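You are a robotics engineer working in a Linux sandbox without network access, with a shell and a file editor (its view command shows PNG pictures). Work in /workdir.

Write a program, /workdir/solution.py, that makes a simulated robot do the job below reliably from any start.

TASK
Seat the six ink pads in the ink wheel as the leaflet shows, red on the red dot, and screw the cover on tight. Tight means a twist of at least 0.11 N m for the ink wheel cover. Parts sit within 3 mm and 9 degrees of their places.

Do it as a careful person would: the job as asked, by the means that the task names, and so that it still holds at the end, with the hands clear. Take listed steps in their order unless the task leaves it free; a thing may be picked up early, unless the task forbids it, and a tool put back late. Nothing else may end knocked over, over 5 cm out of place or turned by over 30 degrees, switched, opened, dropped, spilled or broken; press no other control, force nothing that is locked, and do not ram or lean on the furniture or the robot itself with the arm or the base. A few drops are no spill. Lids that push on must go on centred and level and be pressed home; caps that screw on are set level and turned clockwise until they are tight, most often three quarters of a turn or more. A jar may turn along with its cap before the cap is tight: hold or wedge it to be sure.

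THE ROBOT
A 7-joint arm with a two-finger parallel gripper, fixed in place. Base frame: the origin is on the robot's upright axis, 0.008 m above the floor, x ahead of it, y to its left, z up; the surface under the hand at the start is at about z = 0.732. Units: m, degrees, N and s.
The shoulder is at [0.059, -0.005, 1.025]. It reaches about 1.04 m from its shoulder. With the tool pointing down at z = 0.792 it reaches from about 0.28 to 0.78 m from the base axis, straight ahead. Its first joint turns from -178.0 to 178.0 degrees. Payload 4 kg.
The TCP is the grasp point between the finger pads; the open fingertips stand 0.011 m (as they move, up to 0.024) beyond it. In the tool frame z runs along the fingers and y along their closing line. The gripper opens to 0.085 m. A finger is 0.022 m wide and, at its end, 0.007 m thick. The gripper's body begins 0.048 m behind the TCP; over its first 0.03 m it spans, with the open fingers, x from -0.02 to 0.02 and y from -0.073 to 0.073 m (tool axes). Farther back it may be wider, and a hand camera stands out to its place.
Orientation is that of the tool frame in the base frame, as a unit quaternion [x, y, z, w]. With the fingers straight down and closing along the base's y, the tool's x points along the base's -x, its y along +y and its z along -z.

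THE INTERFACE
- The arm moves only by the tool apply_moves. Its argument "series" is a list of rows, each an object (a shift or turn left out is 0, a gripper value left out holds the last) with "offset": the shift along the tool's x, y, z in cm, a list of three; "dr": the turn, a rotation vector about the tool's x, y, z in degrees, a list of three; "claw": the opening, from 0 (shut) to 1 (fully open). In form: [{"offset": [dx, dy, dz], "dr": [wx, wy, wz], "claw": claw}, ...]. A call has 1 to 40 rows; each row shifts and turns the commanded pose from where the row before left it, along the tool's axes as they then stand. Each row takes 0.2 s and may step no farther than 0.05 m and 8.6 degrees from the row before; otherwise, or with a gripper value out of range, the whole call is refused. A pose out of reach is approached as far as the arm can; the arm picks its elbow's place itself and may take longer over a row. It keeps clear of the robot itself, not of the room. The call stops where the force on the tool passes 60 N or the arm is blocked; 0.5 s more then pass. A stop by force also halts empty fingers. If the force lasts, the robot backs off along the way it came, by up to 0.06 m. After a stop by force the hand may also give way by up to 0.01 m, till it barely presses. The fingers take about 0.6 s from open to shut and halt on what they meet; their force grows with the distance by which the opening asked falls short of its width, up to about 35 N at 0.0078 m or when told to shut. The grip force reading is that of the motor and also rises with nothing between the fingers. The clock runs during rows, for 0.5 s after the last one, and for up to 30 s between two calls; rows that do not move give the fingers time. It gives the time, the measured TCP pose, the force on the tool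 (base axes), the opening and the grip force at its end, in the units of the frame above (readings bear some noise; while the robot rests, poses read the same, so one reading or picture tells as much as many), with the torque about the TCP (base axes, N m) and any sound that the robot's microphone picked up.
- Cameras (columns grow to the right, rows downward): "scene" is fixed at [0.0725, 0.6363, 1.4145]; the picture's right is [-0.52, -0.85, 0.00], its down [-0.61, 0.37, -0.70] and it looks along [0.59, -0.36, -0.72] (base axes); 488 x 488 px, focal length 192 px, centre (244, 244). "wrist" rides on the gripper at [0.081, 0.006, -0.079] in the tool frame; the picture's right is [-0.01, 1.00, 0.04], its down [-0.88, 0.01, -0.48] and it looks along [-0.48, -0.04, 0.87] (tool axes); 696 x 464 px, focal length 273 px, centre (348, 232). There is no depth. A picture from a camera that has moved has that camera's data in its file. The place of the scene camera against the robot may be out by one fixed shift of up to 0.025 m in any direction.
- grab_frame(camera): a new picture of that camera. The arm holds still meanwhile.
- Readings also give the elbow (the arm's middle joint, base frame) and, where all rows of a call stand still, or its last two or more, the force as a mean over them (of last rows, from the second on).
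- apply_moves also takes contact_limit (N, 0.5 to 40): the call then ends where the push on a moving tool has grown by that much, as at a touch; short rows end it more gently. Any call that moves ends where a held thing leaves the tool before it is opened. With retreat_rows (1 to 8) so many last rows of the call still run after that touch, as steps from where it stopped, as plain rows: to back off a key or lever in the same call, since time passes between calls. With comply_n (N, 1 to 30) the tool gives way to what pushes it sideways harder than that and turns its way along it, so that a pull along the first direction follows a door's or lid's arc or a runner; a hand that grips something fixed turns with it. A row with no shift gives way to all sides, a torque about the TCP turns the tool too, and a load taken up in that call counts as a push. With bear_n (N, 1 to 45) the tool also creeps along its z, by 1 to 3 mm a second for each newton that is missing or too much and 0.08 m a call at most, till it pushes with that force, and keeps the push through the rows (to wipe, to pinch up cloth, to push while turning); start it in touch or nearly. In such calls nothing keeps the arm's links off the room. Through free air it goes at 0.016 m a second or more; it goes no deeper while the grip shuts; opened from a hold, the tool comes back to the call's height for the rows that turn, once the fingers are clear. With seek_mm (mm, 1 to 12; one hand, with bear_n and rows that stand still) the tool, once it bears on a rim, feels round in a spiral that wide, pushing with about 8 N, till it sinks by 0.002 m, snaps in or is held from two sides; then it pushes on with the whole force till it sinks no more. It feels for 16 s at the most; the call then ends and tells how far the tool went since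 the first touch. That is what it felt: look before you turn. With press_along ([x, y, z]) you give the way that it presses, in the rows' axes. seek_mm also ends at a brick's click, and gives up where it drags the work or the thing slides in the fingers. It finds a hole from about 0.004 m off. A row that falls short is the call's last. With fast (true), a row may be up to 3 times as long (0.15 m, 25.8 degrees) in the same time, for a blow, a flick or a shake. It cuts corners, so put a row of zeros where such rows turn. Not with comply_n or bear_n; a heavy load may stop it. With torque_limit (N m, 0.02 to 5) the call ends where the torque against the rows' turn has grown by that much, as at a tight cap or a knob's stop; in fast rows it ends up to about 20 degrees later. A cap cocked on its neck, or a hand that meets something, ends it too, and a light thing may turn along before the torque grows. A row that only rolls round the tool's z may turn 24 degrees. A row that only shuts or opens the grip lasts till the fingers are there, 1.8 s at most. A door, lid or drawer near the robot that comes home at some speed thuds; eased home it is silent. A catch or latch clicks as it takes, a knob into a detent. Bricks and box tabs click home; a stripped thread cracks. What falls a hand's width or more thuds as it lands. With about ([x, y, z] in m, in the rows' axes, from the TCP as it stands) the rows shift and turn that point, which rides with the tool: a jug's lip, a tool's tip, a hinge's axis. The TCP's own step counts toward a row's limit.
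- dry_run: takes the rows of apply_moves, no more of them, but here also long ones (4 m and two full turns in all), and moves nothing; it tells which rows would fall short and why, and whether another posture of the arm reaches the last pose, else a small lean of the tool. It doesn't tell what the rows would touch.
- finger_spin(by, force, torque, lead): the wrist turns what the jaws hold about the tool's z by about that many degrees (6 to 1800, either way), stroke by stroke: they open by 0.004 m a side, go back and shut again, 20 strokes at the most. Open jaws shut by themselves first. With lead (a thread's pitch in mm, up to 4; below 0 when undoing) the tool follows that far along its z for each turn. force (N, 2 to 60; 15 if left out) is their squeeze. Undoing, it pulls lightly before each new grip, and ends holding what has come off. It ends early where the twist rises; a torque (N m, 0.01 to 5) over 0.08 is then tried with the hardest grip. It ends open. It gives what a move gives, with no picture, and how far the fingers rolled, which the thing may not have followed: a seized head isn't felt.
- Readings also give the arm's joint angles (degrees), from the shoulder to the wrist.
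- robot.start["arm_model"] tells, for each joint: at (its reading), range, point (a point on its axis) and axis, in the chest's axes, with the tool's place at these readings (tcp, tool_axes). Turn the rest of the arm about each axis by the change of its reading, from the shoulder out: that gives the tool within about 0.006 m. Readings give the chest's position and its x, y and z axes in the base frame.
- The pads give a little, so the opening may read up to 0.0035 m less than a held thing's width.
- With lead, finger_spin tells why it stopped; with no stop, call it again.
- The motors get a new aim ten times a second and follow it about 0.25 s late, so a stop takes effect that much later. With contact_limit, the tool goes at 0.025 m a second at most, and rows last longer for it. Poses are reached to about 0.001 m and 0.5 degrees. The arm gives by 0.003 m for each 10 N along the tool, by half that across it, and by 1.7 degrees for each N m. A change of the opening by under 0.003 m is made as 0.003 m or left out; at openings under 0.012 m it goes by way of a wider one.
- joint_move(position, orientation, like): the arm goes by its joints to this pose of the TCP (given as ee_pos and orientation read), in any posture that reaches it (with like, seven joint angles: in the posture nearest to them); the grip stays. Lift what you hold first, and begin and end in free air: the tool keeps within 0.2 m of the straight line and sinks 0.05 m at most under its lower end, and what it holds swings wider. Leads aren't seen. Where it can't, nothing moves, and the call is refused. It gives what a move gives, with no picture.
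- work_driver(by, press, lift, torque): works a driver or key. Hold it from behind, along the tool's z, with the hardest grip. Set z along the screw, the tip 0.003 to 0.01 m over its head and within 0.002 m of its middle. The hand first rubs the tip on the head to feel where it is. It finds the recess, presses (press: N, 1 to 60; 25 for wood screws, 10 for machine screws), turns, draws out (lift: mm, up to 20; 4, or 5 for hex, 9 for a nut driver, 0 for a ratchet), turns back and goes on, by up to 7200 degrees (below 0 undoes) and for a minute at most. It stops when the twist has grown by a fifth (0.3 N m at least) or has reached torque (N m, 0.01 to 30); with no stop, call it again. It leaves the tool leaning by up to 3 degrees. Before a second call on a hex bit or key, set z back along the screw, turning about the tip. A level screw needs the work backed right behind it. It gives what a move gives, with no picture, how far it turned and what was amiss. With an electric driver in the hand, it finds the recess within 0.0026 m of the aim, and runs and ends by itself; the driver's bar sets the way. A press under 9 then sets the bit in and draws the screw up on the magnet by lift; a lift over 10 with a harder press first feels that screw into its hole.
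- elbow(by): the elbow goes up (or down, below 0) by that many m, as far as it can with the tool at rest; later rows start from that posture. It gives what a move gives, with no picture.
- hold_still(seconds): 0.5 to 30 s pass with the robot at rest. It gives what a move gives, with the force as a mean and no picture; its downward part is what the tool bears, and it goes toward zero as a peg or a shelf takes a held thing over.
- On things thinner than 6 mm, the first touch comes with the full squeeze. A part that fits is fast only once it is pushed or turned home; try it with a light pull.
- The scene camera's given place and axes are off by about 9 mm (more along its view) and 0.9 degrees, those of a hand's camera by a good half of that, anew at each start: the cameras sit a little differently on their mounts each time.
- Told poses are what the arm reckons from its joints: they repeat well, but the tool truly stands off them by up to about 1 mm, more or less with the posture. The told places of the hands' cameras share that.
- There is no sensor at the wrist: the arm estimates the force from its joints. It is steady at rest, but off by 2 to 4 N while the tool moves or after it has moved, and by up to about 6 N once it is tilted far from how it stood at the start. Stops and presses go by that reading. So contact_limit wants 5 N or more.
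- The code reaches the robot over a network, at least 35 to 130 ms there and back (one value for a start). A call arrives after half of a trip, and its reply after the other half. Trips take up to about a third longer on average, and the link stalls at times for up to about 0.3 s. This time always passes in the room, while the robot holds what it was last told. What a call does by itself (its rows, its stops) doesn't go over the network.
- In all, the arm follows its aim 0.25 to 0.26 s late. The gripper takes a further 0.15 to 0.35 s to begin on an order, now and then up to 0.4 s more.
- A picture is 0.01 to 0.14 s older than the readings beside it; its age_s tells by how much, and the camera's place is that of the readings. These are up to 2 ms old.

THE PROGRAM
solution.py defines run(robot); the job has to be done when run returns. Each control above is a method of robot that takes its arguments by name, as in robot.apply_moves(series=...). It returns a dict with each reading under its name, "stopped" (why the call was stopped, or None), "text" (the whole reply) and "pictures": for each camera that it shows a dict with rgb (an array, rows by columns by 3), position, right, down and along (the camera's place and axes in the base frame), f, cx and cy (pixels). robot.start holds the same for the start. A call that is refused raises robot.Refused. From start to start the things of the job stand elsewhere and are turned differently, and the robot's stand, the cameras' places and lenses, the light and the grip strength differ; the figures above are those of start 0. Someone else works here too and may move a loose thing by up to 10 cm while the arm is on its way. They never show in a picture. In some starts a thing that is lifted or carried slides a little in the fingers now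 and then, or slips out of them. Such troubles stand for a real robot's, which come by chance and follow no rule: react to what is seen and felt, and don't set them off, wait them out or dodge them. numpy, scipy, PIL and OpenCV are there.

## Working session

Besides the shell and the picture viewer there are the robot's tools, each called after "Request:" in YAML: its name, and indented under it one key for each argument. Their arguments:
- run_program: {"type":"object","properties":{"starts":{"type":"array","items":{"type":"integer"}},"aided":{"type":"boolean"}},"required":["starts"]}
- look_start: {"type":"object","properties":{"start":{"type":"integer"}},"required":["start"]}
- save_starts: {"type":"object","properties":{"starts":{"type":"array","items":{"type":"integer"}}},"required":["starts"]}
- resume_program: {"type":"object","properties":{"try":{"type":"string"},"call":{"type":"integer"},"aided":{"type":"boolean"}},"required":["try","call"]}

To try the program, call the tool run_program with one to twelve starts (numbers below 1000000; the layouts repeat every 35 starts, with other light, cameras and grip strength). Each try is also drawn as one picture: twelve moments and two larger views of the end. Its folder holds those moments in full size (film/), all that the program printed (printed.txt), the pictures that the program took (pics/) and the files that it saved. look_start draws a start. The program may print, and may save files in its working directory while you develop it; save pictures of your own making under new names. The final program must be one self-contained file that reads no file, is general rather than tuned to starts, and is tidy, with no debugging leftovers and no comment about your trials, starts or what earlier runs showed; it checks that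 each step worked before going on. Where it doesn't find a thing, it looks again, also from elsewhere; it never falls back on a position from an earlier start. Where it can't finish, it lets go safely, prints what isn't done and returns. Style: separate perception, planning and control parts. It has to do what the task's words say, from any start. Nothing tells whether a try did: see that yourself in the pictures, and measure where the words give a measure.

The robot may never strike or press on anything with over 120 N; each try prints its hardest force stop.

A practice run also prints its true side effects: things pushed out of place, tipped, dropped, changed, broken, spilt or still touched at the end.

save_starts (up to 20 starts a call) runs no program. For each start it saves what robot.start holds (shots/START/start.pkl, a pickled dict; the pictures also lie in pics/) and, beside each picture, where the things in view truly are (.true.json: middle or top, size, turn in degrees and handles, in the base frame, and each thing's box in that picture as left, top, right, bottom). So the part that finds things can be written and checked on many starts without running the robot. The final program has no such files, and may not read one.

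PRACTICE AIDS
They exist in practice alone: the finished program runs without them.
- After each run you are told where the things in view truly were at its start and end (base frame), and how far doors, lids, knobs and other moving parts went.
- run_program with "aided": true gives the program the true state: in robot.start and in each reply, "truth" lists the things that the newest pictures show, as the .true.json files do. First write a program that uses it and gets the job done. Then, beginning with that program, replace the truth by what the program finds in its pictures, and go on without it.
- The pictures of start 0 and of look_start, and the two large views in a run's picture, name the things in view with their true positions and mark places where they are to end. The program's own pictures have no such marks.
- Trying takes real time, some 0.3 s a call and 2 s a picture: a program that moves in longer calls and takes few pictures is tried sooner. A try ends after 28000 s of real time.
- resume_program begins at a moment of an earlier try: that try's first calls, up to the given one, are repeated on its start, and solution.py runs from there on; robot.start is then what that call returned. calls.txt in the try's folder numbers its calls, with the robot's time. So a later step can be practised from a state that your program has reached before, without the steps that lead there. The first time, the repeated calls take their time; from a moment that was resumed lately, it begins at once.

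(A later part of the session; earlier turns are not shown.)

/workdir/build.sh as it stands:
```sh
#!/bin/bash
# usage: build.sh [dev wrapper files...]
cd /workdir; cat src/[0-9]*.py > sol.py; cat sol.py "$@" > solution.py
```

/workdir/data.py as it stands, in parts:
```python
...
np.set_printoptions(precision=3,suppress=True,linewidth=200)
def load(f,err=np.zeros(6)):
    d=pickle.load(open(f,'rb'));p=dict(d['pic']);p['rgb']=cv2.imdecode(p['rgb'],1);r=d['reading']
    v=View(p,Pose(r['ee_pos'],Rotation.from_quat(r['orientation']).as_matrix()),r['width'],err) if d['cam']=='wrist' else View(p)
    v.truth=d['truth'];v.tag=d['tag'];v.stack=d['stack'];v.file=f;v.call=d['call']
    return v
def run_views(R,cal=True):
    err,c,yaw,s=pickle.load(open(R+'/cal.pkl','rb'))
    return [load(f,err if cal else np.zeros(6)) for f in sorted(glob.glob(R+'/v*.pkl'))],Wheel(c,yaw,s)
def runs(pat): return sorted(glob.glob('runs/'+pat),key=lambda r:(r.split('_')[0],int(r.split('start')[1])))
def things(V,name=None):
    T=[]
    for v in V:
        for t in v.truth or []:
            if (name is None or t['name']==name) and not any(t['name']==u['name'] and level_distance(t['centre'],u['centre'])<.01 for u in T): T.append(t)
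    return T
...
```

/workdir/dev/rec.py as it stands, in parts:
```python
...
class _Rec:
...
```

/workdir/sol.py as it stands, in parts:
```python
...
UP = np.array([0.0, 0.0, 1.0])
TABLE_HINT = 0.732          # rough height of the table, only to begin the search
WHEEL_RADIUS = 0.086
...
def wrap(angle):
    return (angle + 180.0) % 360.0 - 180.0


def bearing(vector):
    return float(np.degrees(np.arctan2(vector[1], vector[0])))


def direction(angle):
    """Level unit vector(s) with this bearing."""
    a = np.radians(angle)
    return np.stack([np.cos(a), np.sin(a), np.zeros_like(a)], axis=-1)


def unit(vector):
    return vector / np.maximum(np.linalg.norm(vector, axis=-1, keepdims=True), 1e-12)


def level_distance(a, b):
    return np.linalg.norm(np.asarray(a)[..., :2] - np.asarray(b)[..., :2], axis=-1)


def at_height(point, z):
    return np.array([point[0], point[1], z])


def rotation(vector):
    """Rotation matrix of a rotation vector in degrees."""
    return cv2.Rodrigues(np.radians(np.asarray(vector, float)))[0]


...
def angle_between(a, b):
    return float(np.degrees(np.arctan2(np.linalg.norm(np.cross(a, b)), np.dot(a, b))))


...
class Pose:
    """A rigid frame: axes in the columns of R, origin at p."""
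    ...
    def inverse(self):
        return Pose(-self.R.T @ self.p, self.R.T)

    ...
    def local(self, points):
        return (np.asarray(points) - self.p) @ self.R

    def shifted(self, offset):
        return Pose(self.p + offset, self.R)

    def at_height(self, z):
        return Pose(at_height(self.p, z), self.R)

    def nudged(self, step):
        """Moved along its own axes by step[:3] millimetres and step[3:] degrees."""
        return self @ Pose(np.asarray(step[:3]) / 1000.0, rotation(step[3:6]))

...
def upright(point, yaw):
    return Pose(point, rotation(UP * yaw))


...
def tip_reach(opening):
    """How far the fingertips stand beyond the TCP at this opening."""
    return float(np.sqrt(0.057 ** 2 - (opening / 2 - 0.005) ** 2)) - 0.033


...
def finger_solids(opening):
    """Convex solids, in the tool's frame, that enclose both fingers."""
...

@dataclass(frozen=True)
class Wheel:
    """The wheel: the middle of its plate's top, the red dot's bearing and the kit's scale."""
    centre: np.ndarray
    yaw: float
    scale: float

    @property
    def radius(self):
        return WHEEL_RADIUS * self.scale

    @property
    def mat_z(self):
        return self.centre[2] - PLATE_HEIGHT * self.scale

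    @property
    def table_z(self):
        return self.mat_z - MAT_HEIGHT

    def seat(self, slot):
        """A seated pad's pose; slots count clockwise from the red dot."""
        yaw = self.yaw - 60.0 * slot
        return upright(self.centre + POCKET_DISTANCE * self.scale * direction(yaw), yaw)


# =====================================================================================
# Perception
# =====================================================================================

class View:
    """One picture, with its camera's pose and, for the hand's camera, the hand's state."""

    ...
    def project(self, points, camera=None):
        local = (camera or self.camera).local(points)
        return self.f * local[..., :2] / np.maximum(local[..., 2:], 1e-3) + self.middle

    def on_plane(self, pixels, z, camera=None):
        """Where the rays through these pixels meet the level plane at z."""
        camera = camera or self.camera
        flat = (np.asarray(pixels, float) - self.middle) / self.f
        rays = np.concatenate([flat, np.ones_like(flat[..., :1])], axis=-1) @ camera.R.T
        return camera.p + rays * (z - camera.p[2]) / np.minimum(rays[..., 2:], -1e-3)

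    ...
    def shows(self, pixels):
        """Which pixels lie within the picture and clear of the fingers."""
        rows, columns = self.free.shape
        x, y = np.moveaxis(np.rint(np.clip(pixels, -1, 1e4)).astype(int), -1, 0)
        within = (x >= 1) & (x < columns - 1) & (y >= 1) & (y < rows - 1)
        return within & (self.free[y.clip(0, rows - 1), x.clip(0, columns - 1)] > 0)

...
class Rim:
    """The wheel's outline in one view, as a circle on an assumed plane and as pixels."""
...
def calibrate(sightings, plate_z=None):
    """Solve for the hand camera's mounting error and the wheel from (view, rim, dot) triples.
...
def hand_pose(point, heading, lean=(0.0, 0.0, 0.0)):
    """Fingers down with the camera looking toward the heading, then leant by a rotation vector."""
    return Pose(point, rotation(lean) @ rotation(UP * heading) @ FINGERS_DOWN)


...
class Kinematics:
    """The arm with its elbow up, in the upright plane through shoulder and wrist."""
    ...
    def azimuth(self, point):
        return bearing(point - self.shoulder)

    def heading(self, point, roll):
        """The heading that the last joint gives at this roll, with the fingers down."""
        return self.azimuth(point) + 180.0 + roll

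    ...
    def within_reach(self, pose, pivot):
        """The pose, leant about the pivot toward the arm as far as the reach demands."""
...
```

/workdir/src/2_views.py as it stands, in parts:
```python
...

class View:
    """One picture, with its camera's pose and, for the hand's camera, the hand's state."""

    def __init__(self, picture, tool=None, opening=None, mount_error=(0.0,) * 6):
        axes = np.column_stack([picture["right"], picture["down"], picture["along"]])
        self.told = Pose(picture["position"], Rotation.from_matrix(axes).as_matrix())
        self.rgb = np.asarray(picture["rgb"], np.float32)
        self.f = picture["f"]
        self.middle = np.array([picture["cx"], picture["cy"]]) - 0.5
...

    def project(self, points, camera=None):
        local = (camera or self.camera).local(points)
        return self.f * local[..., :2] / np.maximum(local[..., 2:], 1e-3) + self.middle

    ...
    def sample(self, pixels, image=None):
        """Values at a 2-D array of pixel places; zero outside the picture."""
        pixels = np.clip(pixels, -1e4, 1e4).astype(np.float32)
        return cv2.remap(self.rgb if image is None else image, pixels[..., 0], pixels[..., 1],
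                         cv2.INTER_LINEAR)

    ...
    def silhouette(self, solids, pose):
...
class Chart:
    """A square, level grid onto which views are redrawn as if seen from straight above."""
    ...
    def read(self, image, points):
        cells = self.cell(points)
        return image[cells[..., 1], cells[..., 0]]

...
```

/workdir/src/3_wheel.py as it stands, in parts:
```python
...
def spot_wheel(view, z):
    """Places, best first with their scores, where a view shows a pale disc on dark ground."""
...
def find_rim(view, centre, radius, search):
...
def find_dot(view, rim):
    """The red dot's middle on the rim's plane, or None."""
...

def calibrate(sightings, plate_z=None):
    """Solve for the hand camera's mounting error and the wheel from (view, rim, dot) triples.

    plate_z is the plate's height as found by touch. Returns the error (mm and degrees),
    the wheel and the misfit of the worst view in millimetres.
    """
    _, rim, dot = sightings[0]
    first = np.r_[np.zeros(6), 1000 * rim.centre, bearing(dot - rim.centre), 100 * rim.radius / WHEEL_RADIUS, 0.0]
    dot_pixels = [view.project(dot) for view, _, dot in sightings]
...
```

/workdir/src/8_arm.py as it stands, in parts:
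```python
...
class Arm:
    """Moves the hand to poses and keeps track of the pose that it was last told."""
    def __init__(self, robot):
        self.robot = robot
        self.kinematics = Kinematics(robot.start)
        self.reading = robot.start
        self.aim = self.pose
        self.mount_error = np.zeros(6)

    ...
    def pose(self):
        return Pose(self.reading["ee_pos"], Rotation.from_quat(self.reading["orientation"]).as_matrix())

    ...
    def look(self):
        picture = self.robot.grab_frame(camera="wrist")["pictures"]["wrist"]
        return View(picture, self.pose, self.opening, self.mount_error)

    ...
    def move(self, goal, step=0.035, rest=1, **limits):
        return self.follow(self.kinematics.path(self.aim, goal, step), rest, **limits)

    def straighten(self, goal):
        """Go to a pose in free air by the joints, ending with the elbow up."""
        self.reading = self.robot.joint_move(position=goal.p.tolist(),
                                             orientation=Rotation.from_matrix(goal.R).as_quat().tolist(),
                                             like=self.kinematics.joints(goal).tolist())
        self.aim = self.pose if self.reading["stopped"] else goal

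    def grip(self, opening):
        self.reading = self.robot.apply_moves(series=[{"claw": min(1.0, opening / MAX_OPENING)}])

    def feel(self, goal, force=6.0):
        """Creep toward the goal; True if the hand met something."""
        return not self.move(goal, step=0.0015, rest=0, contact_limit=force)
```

View /workdir/pics/a.png

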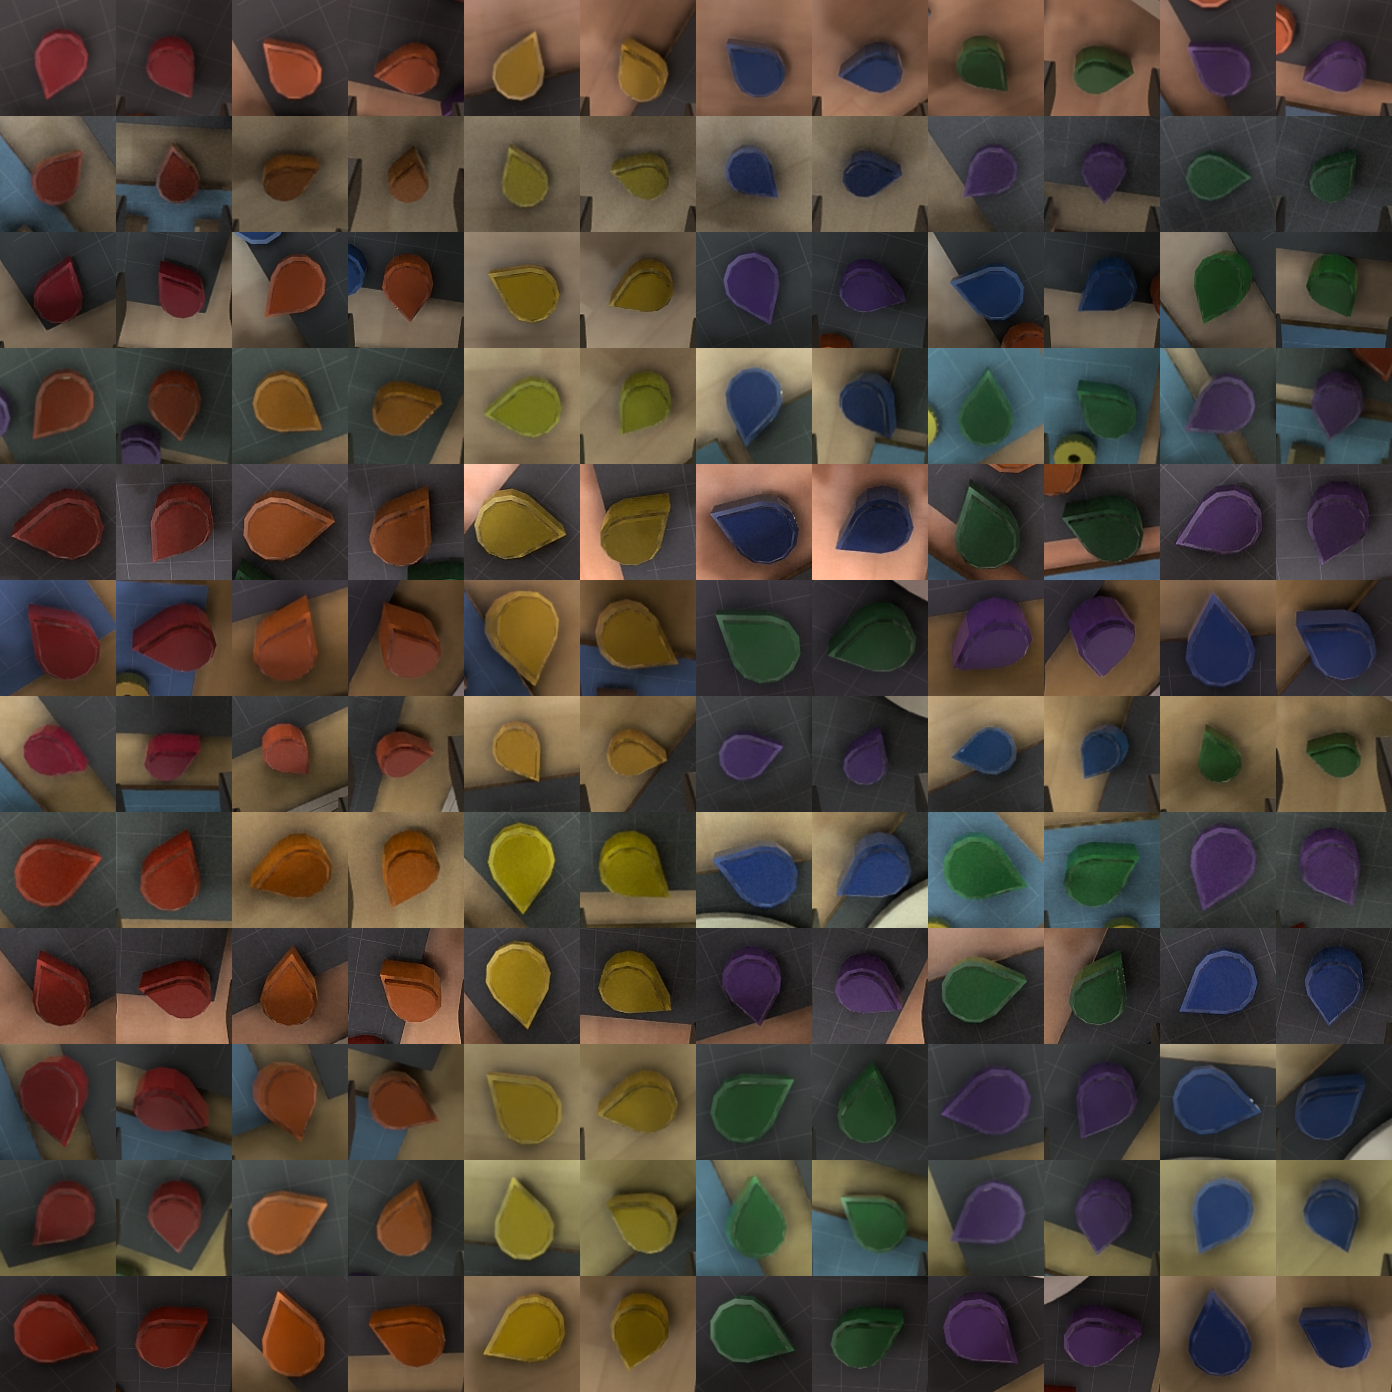

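```bash
cd /workdir && cat > t.py <<'E'
from data import *
st=pickle.load(open('shots/0/start.pkl','rb'));kin=Kinematics(st)
tool0=Pose(st['ee_pos'],Rotation.from_quat(st['orientation']).as_matrix())
v0=View(st['pictures']['wrist'],tool0,0.);mount=tool0.inverse()@v0.told
print(kin.hand,kin.upper,kin.fore,kin.shoulder)
def vantage(c,roll,h,ahead,side,tilt):
    H=kin.heading(c,roll)
    p=hand_pose(c+UP*h+ahead*direction(H)+side*direction(H+90),H)
    T=rotation(direction(kin.azimuth(c))*tilt)
    return kin.within_reach(Pose(c+T@(p.p-c),T@p.R),c)
def trial(S,rng,dist):
    w=Wheel(at_height(dist*direction(20.),.755),0.,1.);err=np.r_[rng.normal(0,5,3),rng.normal(0,.6,3)];L=[]
    for s in S:
        t=vantage(w.centre,*s);cam=t@mount
        v=View(dict(st['pictures']['wrist'],position=cam.p,right=cam.R[:,0],down=cam.R[:,1],along=cam.R[:,2]),t,0.)
        true=(t.nudged(np.r_[rng.normal(0,.2,3),rng.normal(0,.04,3)])@mount).nudged(err)
        sp=direction(np.arange(0,360.,6));px=v.project(w.centre+w.radius*sp,true);out=unit(v.project(w.centre+1.01*w.radius*sp,true)-px);ok=v.shows(px)
        L.append((v,Rim(w.centre,w.radius,px[ok]+rng.normal(0,.15,(ok.sum(),2))+rng.normal(0,.1,2),out[ok]),v.on_plane(v.project(w.seat(0).p,true)+rng.normal(0,.15,2),.755)))
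    e0,w0,_=calibrate(L);e,w1,_=calibrate(L,.755)
    return np.r_[1000*(w0.centre[2]-.755),e-err,1000*(w1.centre-w.centre)[:2],w1.yaw,100*(w1.scale-1)]
sets={'old':[(135,.23,.03,0,0),(45,.23,.03,0,0),(-45,.23,.03,0,0),(-135,.23,.03,0,0),(-120,.1,.03,0,0),(0,.1,.03,0,0),(120,.1,.03,0,0)],
'A':[(135,.22,0,-.1,0),(60,.22,.03,.06,0),(-45,.22,.05,.1,0),(-135,.22,-.05,0,0),(-120,.11,.03,.06,0),(-60,.12,.03,0,20),(0,.09,.06,0,0),(60,.12,.03,0,-20),(120,.11,.03,-.06,0)],
'B':[(135,.22,0,-.1,0),(45,.22,.1,.06,0),(-45,.22,.05,.1,0),(-135,.22,-.05,0,0),(-120,.1,.03,.07,0),(-60,.12,.03,0,-20),(0,.09,.08,-.05,0),(60,.12,.03,0,20),(120,.1,.03,-.07,0)],
}
for k,S in sets.items():
  for d in (.62,.7):
    rng=np.random.default_rng(0);print(k,d,np.std([trial(S,rng,d) for _ in range(12)],axis=0),[int(angle_between(vantage(at_height(d*direction(20.),.755),*s).R[:,2],-UP)) for s in S])
E
python t.py
```

```text
0.30950029079146263 0.4207082005380926 0.31445613366573083 [ 0.06  -0.     1.025]
old 0.62 [4.215 0.516 0.449 0.402 0.086 0.257 0.501 0.071 0.081 0.597 0.195] [0, 0, 0, 0, 0, 0, 0]
old 0.7 [4.856 0.787 0.468 0.343 0.093 0.308 0.516 0.065 0.079 0.59  0.252] [0, 0, 0, 0, 0, 0, 0]
A 0.62 [0.802 0.176 0.348 0.48  0.076 0.046 0.089 0.134 0.07  0.103 0.259] [0, 0, 0, 0, 0, 19, 0, 20, 0]
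A 0.7 [0.801 0.248 0.373 0.495 0.083 0.058 0.078 0.133 0.065 0.105 0.247] [0, 2, 0, 0, 0, 20, 0, 20, 0]
B 0.62 [0.526 0.299 0.338 0.387 0.081 0.082 0.062 0.135 0.078 0.073 0.203] [0, 0, 0, 0, 0, 19, 0, 20, 0]
B 0.7 [0.419 0.421 0.318 0.276 0.073 0.109 0.094 0.077 0.147 0.102 0.229] [0, 0, 0, 0, 0, 20, 0, 20, 0]
```

```bash
cd /workdir && ls shots/0 shots/0/pics && cat > truth.py <<'E'
import json,glob
from data import *
def start_things(k):
    T=[]
    for f in sorted(glob.glob(f'shots/{k}/**/*.true.json',recursive=True)):
        d=json.load(open(f))
        for t in (d if isinstance(d,list) else d['things']):
            if 'centre' in t and not any(t['name']==u['name'] and level_distance(t['centre'],u['centre'])<.01 for u in T): T.append(t)
    return T
E
cat > t.py <<'E'
from truth import *
for k in range(35):
    T=start_things(k);g=lambda n:[t for t in T if t['name']==n]
    L=g('ink wheel leaflet');L2=g('type setting leaflet');w=np.array(g('ink wheel base')[0]['centre'])
    if not L: print(k,'none');continue
    L=L[0];F=upright(np.array(L['centre']),L['yaw']+90);F=F.shifted(-F.R[:,0]*L['size'][1]/2)
    s=f"{k} w{L['size'][0]/2:.2f} "
    if L2: l=F.local(np.array(L2[0]['centre']));s+=f"other dx {l[0]-L2[0]['size'][1]/2:+.3f} y {l[1]+L2[0]['size'][0]/2:.2f} dyaw {wrap(L2[0]['yaw']-L['yaw']):+.0f} "
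    P=[F.local(np.array(t['centre']))[:2] for t in g('petal ink pad')]
    print(s,len(P),[tuple(np.round(p,3).tolist()) for p in P if p[0]>-.06],'cover',[np.round(F.local(np.array(t['centre']))[0],2) for t in g('ink wheel cover')], {t['name'] for t in T if 'block' not in t['name']}-{'ink wheel leaflet','type setting leaflet','ink wheel base','petal ink pad','ink wheel cover','project board','thumb nut','clamp frame','type holder','frame rest'})
E
python t.py | sed 's/np.float64//'
```

```text
shots/0:
pics
start.pkl

shots/0/pics:
000_scene.json
000_scene.png
000_scene.true.json
000_wrist.json
000_wrist.png
000_wrist.true.json
0 none
1 none
2 none
3 none
4 none
5 none
6 none
7 none
8 none
9 none
10 none
11 none
12 none
13 none
14 none
15 none
16 none
17 none
18 none
19 w0.21  6 [(-0.034, -0.21)] cover [(-0.15)] set()
20 none
21 none
22 none
23 none
24 none
25 none
26 none
27 none
28 none
29 none
30 none
31 none
32 none
33 none
34 none
```

```bash
cd /workdir && cat > t.py <<'E'
from truth import *
for R in runs('010*'):
    V,w=run_views(R)
    T=things(V);g=lambda n:[t for t in T if t['name']==n]
    L=g('ink wheel leaflet');L2=g('type setting leaflet');w=np.array(g('ink wheel base')[0]['centre'])
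    L=L[0];F=upright(np.array(L['centre']),L['yaw']+90);F=F.shifted(-F.R[:,0]*L['size'][1]/2)
    s=f"{R[9:]} w{L['size'][0]/2:.2f} "
    if L2: l=F.local(np.array(L2[0]['centre']));s+=f"other dx {l[0]-L2[0]['size'][1]/2:+.3f} y {l[1]+L2[0]['size'][0]/2:.2f} dyaw {wrap(L2[0]['yaw']-L['yaw']):+.0f} "
    P=[F.local(np.array(t['centre']))[:2] for t in g('petal ink pad')]
    print(s,len(P),[tuple(np.round(p,3).tolist()) for p in P if p[0]>-.06],'cover',[float(np.round(F.local(np.array(t['centre']))[0],2)) for t in g('ink wheel cover')], {t['name'] for t in T if 'block' not in t['name']}-{'ink wheel leaflet','type setting leaflet','ink wheel base','petal ink pad','ink wheel cover','project board','thumb nut','clamp frame','type holder','frame rest'})
import matplotlib; matplotlib.use('Agg')
E
python t.py; cat > t2.py <<'E'
from truth import *
im=np.full((800,1100,3),255,np.uint8)
f=lambda p:(int(450-p[1]*1300),int(400-p[0]*1300))
for k in range(35):
    T=start_things(k);g=lambda n:[t for t in T if t['name']==n];w=np.array(g('ink wheel base')[0]['centre'])
    mat=min(g('project board'),key=lambda t:level_distance(t['centre'],w));F=upright(w,mat['yaw']+90)
    for t in T:
        c={'petal ink pad':(0,0,255),'ink wheel cover':(0,0,0),'thumb nut':(0,200,200)}.get(t['name'],(255,150,0) if 'block' in t['name'] else None)
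        if c: cv2.circle(im,f(F.local(np.array(t['centre']))),3,c,-1)
        if t['name']=='petal ink pad': cv2.putText(im,str(k),f(F.local(np.array(t['centre']))),0,.35,(0,0,0))
cv2.circle(im,f((0,0)),112,(0,0,0));cv2.imwrite('pics/a.png',im)
E
python t2.py
```

```text
start1 w0.21 other dx +0.009 y -0.34 dyaw -1  6 [(0.01, -0.273)] cover [-0.13] set()
start2 w0.20 other dx +0.060 y -0.41 dyaw +9  6 [(0.048, -0.345)] cover [-0.18] set()
start4 w0.22  6 [] cover [-0.15] set()
start6 w0.21  6 [] cover [-0.14] set()
start7 w0.21  6 [] cover [-0.19] set()
start9 w0.22 other dx +0.019 y -0.27 dyaw +4  6 [(-0.048, -0.1), (-0.053, 0.019)] cover [-0.22] set()
start11 w0.22  6 [(-0.045, -0.151), (-0.008, -0.276)] cover [-0.16] set()
start13 w0.20  6 [(0.018, -0.308)] cover [-0.18] set()
start16 w0.19  6 [(-0.053, -0.187)] cover [-0.19] set()
start17 w0.21  6 [] cover [-0.17] set()
start23 w0.21  6 [] cover [-0.15] set()
start24 w0.21  6 [] cover [-0.19] set()Traceback (most recent call last):
  File "/workdir/t.py", line 11, in <module>
    import matplotlib; matplotlib.use('Agg')
    ^^^^^^^^^^^^^^^^^
ModuleNotFoundError: No module named 'matplotlib'
Traceback (most recent call last):
  File "/workdir/t2.py", line 6, in <module>
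    mat=min(g('project board'),key=lambda t:level_distance(t['centre'],w));F=upright(w,mat['yaw']+90)
ValueError: min() iterable argument is empty
```

View /workdir/pics/a.png

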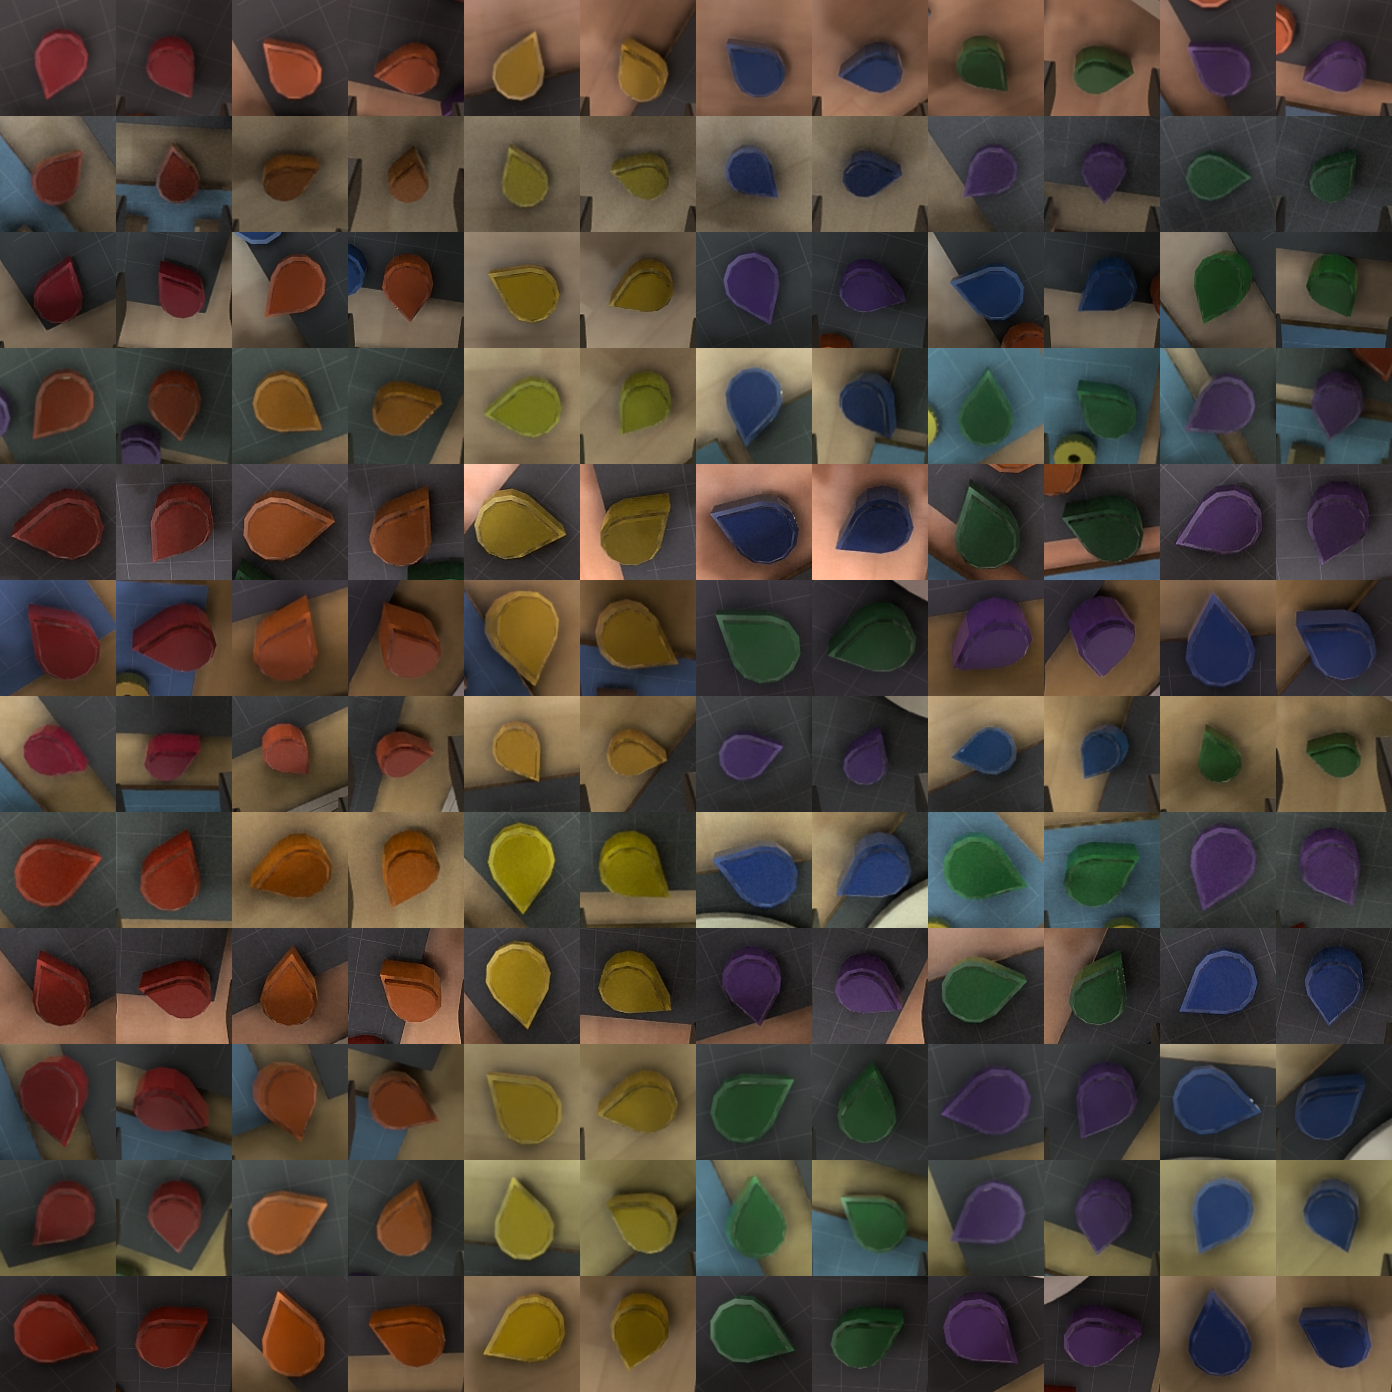

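```bash
cd /workdir && cat > t.py <<'E'
from truth import *
for R in runs('010*'):
    V,w=run_views(R)
    T=start_things(int(R.split('start')[1]));out=[]
    for i,v in enumerate(V):
        for t in v.truth:
            if t['name'] in('petal ink pad','ink wheel base','ink wheel cover') and not any(t['name']==u['name'] and level_distance(t['centre'],u['centre'])<.003 for u in T):
                T.append(t);out.append((i,t['name'][-5:],t['centre'],np.round(v.tool.p,2).tolist()))
    print(R[9:],sum(t['name']=='petal ink pad' for t in T),out)
E
python t.py; ls runs/010_start1 | head -20 | tr '\n' ' '; grep -il "moved\|someone" runs/*/*.txt
```

```text
start1 6 []
start2 6 [(0, 'k pad', [0.804, -0.224, 0.748], [0.68, 0.07, 0.99])]
start4 6 []
start6 6 []
start7 6 []
start9 6 []
start11 6 []
start13 6 []
start16 6 []
start17 6 []
start23 6 []
start24 6 []
cal.pkl calls.txt film film.png moves.txt pics printed.txt solution.py v000.pkl v001.pkl v002.pkl v003.pkl v004.pkl v005.pkl v006.pkl v007.pkl v008.pkl v009.pkl v010.pkl v011.pkl 
```

```bash
cd /workdir && python - <<'E'
import re
p='src/2_views.py';s=open(p).read()
old=s[s.index('class View:'):s.index('    def project(')]
new='''@dataclass(frozen=True)
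class Calibration:
    """A camera's mounting error (mm and degrees, in its own axes) and its white balance."""
    mount_error: tuple = (0.0,) * 6
    gains: tuple = (1.0,) * 3


class View:
    """One picture, with its camera's pose and, for the hand's camera, the hand's state."""

    def __init__(self, picture, tool=None, opening=None, calibration=Calibration()):
        axes = np.column_stack([picture["right"], picture["down"], picture["along"]])
        self.told = Pose(picture["position"], Rotation.from_matrix(axes).as_matrix())
        self.raw = np.asarray(picture["rgb"], np.uint8)
        self.f = picture["f"]
        self.middle = np.array([picture["cx"], picture["cy"]]) - 0.5
        self.tool, self.opening = tool, opening
        self.correct(calibration)

    def correct(self, calibration):
        """Set the true colours and camera pose, and mark the pixels that the fingers leave free."""
        self.rgb = np.minimum(self.raw * np.float32(calibration.gains), np.float32(255.0))
        self.camera = self.told.nudged(calibration.mount_error)
        self.free = np.ones(self.raw.shape[:2], np.uint8)
        if self.tool is not None:
            self.hide(finger_solids(self.opening), self.tool)

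    def hide(self, solids, pose):
        self.free &= 1 - cv2.dilate(self.silhouette(solids, pose), np.ones((5, 5), np.uint8))

'''
s=s.replace(old,new)
s+='''# ---- colours ------------------------------------------------------------------------

HUES = {"red": 0.0, "orange": 19.0, "yellow": 48.0, "green": 132.0, "blue": 222.0, "purple": 262.0}


def tint(rgb):
    """Colours as complex numbers whose angle is the hue and whose size is the saturation."""
    primaries = np.exp(2j * np.pi * np.arange(3) / 3).astype(np.complex64)
    return rgb @ primaries / (rgb.max(axis=-1) + 8.0)


def hue_misses(tints, shift=0.0):
    """Degrees by which each tint (columns) misses each ink's hue (rows)."""
    return abs(wrap(np.angle(tints, deg=True) - shift - np.array(list(HUES.values()))[:, None]))


'''
open(p,'w').write(s)
p='src/3_wheel.py';s=open(p).read()
old=s[s.index('def calibrate('):]
new='''def white_balance(sightings):
    """Gains that make the wheel's plate grey."""
    samples = []
    for view, rim, _ in sightings:
        chart = Chart(rim.centre, 0.65 * rim.radius, 0.002)
        samples.append(view.sample(view.project(chart.points), view.raw).reshape(-1, 3))
    samples = np.vstack(samples).astype(float)
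    samples = samples[(samples.max(axis=1) < 245) & (samples.min(axis=1) > 40)]
    cast = np.median(samples / samples.mean(axis=1, keepdims=True), axis=0)
    return tuple(cast.max() / cast)


def calibrate(sightings, plate_z=None):
    """Solve for the hand camera's errors and the wheel from (view, rim, dot pixel) triples.

    plate_z is the plate's height as found by touch. Returns the calibration, the wheel
    and the misfit of the worst view in millimetres.
    """
    view, rim, dot = sightings[0]
    yaw = bearing(view.on_plane(dot, rim.centre[2]) - rim.centre)
    first = np.r_[np.zeros(6), 1000 * rim.centre, yaw, 100 * rim.radius / WHEEL_RADIUS, 0.0]

    def wheel_of(x):
        return Wheel(x[6:9] / 1000, x[9], x[10] / 100)

    def misfits(x):
        wheel, glare = wheel_of(x), x[11]
        z = wheel.centre[2]
        for view, rim, dot in sightings:
            camera = view.told.nudged(x[:6])
            edge = view.on_plane(rim.pixels - glare * rim.outward, z, camera)
            yield (1000 * (level_distance(edge, wheel.centre) - wheel.radius),
                   1000 * (view.on_plane(dot, z, camera) - wheel.seat(0).p)[:2])

    def residuals(x):
        touch = 0.0 if plate_z is None else 10.0 * (x[8] - 1000 * plate_z)
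        parts = [np.r_[np.sign(edge) * 0.3 * np.sqrt(2 * np.hypot(1, edge / 0.3) - 2), 4 * dot]
                 for edge, dot in misfits(x)]
        return np.concatenate(parts + [x[:3] / 4, x[3:6] / 0.5, [x[11] / 0.5, touch]])

    x = least_squares(residuals, first).x
    worst = max(max(np.percentile(abs(edge), 80), np.linalg.norm(dot)) for edge, dot in misfits(x))
    return Calibration(tuple(x[:6]), white_balance(sightings)), wheel_of(x), worst


'''
s=s.replace(old,new);open(p,'w').write(s)
p='src/8_arm.py';s=open(p).read()
s=s.replace('self.mount_error = np.zeros(6)','self.calibration = Calibration()').replace('self.mount_error','self.calibration');open(p,'w').write(s)
p='data.py';s=open(p).read()
s=s.replace('def load(f,err=np.zeros(6))','def load(f,err=Calibration())').replace("""    return [load(f,err if cal else np.zeros(6)) for f in sorted(glob.glob(R+'/v*.pkl'))],Wheel(c,yaw,s)""","""    return [load(f,Calibration(*err)) for f in sorted(glob.glob(R+'/v*.pkl'))[sl]],Wheel(c,yaw,s)""").replace('def run_views(R,cal=True)','def run_views(R,sl=slice(None))')
open(p,'w').write(s)
E
cat > dev/collect.py <<'E'
def run(robot):
    robot=_Rec(robot); arm=Arm(robot); kin=arm.kinematics; s=robot.start
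    z=TABLE_HINT+0.025
    c=sorted(spot_wheel(View(s['pictures']['scene']),z)+spot_wheel(View(s['pictures']['wrist'],arm.pose,arm.opening),z),key=lambda a:-a[0])[0][1]
    arm.grip(0)
    p=at_height(kin.shoulder+0.42*direction(kin.azimuth(c)),z+0.3)
    arm.straighten(hand_pose(p,kin.heading(p,135)))
    S=[];robot.tag='cal'
    def vantage(c,roll,h,ahead,side=0,tilt=0):
        H=kin.heading(c,roll)
        p=hand_pose(c+UP*h+ahead*direction(H)+side*direction(H+90),H)
        T=rotation(direction(kin.azimuth(c))*tilt)
        return kin.within_reach(Pose(c+T@(p.p-c),T@p.R),c)
    for a in [(135,.22,0,-.1,0),(45,.22,.1,.06,0),(-45,.22,.05,.1,0),(-135,.22,-.05,0,0),(-120,.1,.03,.07,0),(-60,.12,.03,0,-20),(0,.09,.08,-.05,0),(60,.12,.03,0,20),(120,.1,.03,-.07,0)]:
        arm.move(vantage(c,*a),rest=2)
        v=arm.look(); rim=find_rim(v,spot_wheel(v,z)[0][1] if a[1]>.2 else c,WHEEL_RADIUS,0.022); dot=rim and find_dot(v,rim)
        if dot is None: print('no dot',a,rim is None); continue
        S.append((v,rim,v.project(dot)))
        c=rim.centre
        if len(S)>=3:
            arm.calibration,wheel,worst=calibrate(S); c=wheel.centre; z=c[2]
    seat=min((wheel.seat(k) for k in range(1,6)),key=lambda p:level_distance(p.p,kin.shoulder))
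    g=hand_pose(seat.p+UP*tip_reach(0),kin.heading(seat.p,120))
    arm.move(g.shifted(UP*0.06));arm.move(g.shifted(UP*0.012));hit=arm.feel(g.shifted(-UP*0.015),5)
    z=arm.pose.p[2]-tip_reach(0); z0=wheel.centre[2]
    arm.move(g.shifted(UP*0.1))
    arm.calibration,wheel,worst=calibrate(S,z);c=wheel.centre
    _pk.dump(((arm.calibration.mount_error,arm.calibration.gains),wheel.centre,wheel.yaw,wheel.scale),open('cal.pkl','wb'))
    print(hit,np.round(1000*(z0-z),1),np.round(worst,2))
    robot.tag='survey'
    for az,r,roll in [(20,-.1,150),(0,-.06,150),(-22,-.08,150),(-30,-.1,90)]:
        p=at_height(kin.shoulder+(level_distance(c,kin.shoulder)+r)*direction(kin.azimuth(c)+az),c[2])
        arm.move(vantage(p,roll,.2,.04),rest=2);arm.look()
    T=[]
    for k in range(13):
        for t in _pk.load(open(f'v{k:03d}.pkl','rb'))['truth']:
            if not any(t['name']==u['name'] and level_distance(t['centre'],u['centre'])<.01 for u in T): T.append(t)
    mat=min([t for t in T if t['name']=='project board'],key=lambda t:level_distance(t['centre'],c))
    N=mat['yaw']+90
    arm.grip(0.05)
    for i,t in enumerate([t for t in T if t['name']=='petal ink pad']+[t for t in T if t['name']=='ink wheel cover']):
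        p=np.array(t['centre']);robot.tag=(t['name'],t['centre'])
        near=(p-c)@direction(N)>0.09
        for roll,h,ahead,side in ([(150,.075,.0,.035),(150,.075,.0,-.035),(110,.075,0,0)] if near else [(150,.075,-.005,0),(90,.075,.04,0),(30,.075,-.005,0)])[::1-2*(i%2)]:
            if 'cover' in t['name']: h+=.02
            arm.move(vantage(p,roll,h,ahead,side),rest=2);arm.look()
E
./build.sh dev/rec.py dev/collect.py; df -h /workdir | tail -1; du -sh runs
```

```text
/dev/vda        252G  1.9G   80G   3% /
371M	runs
```

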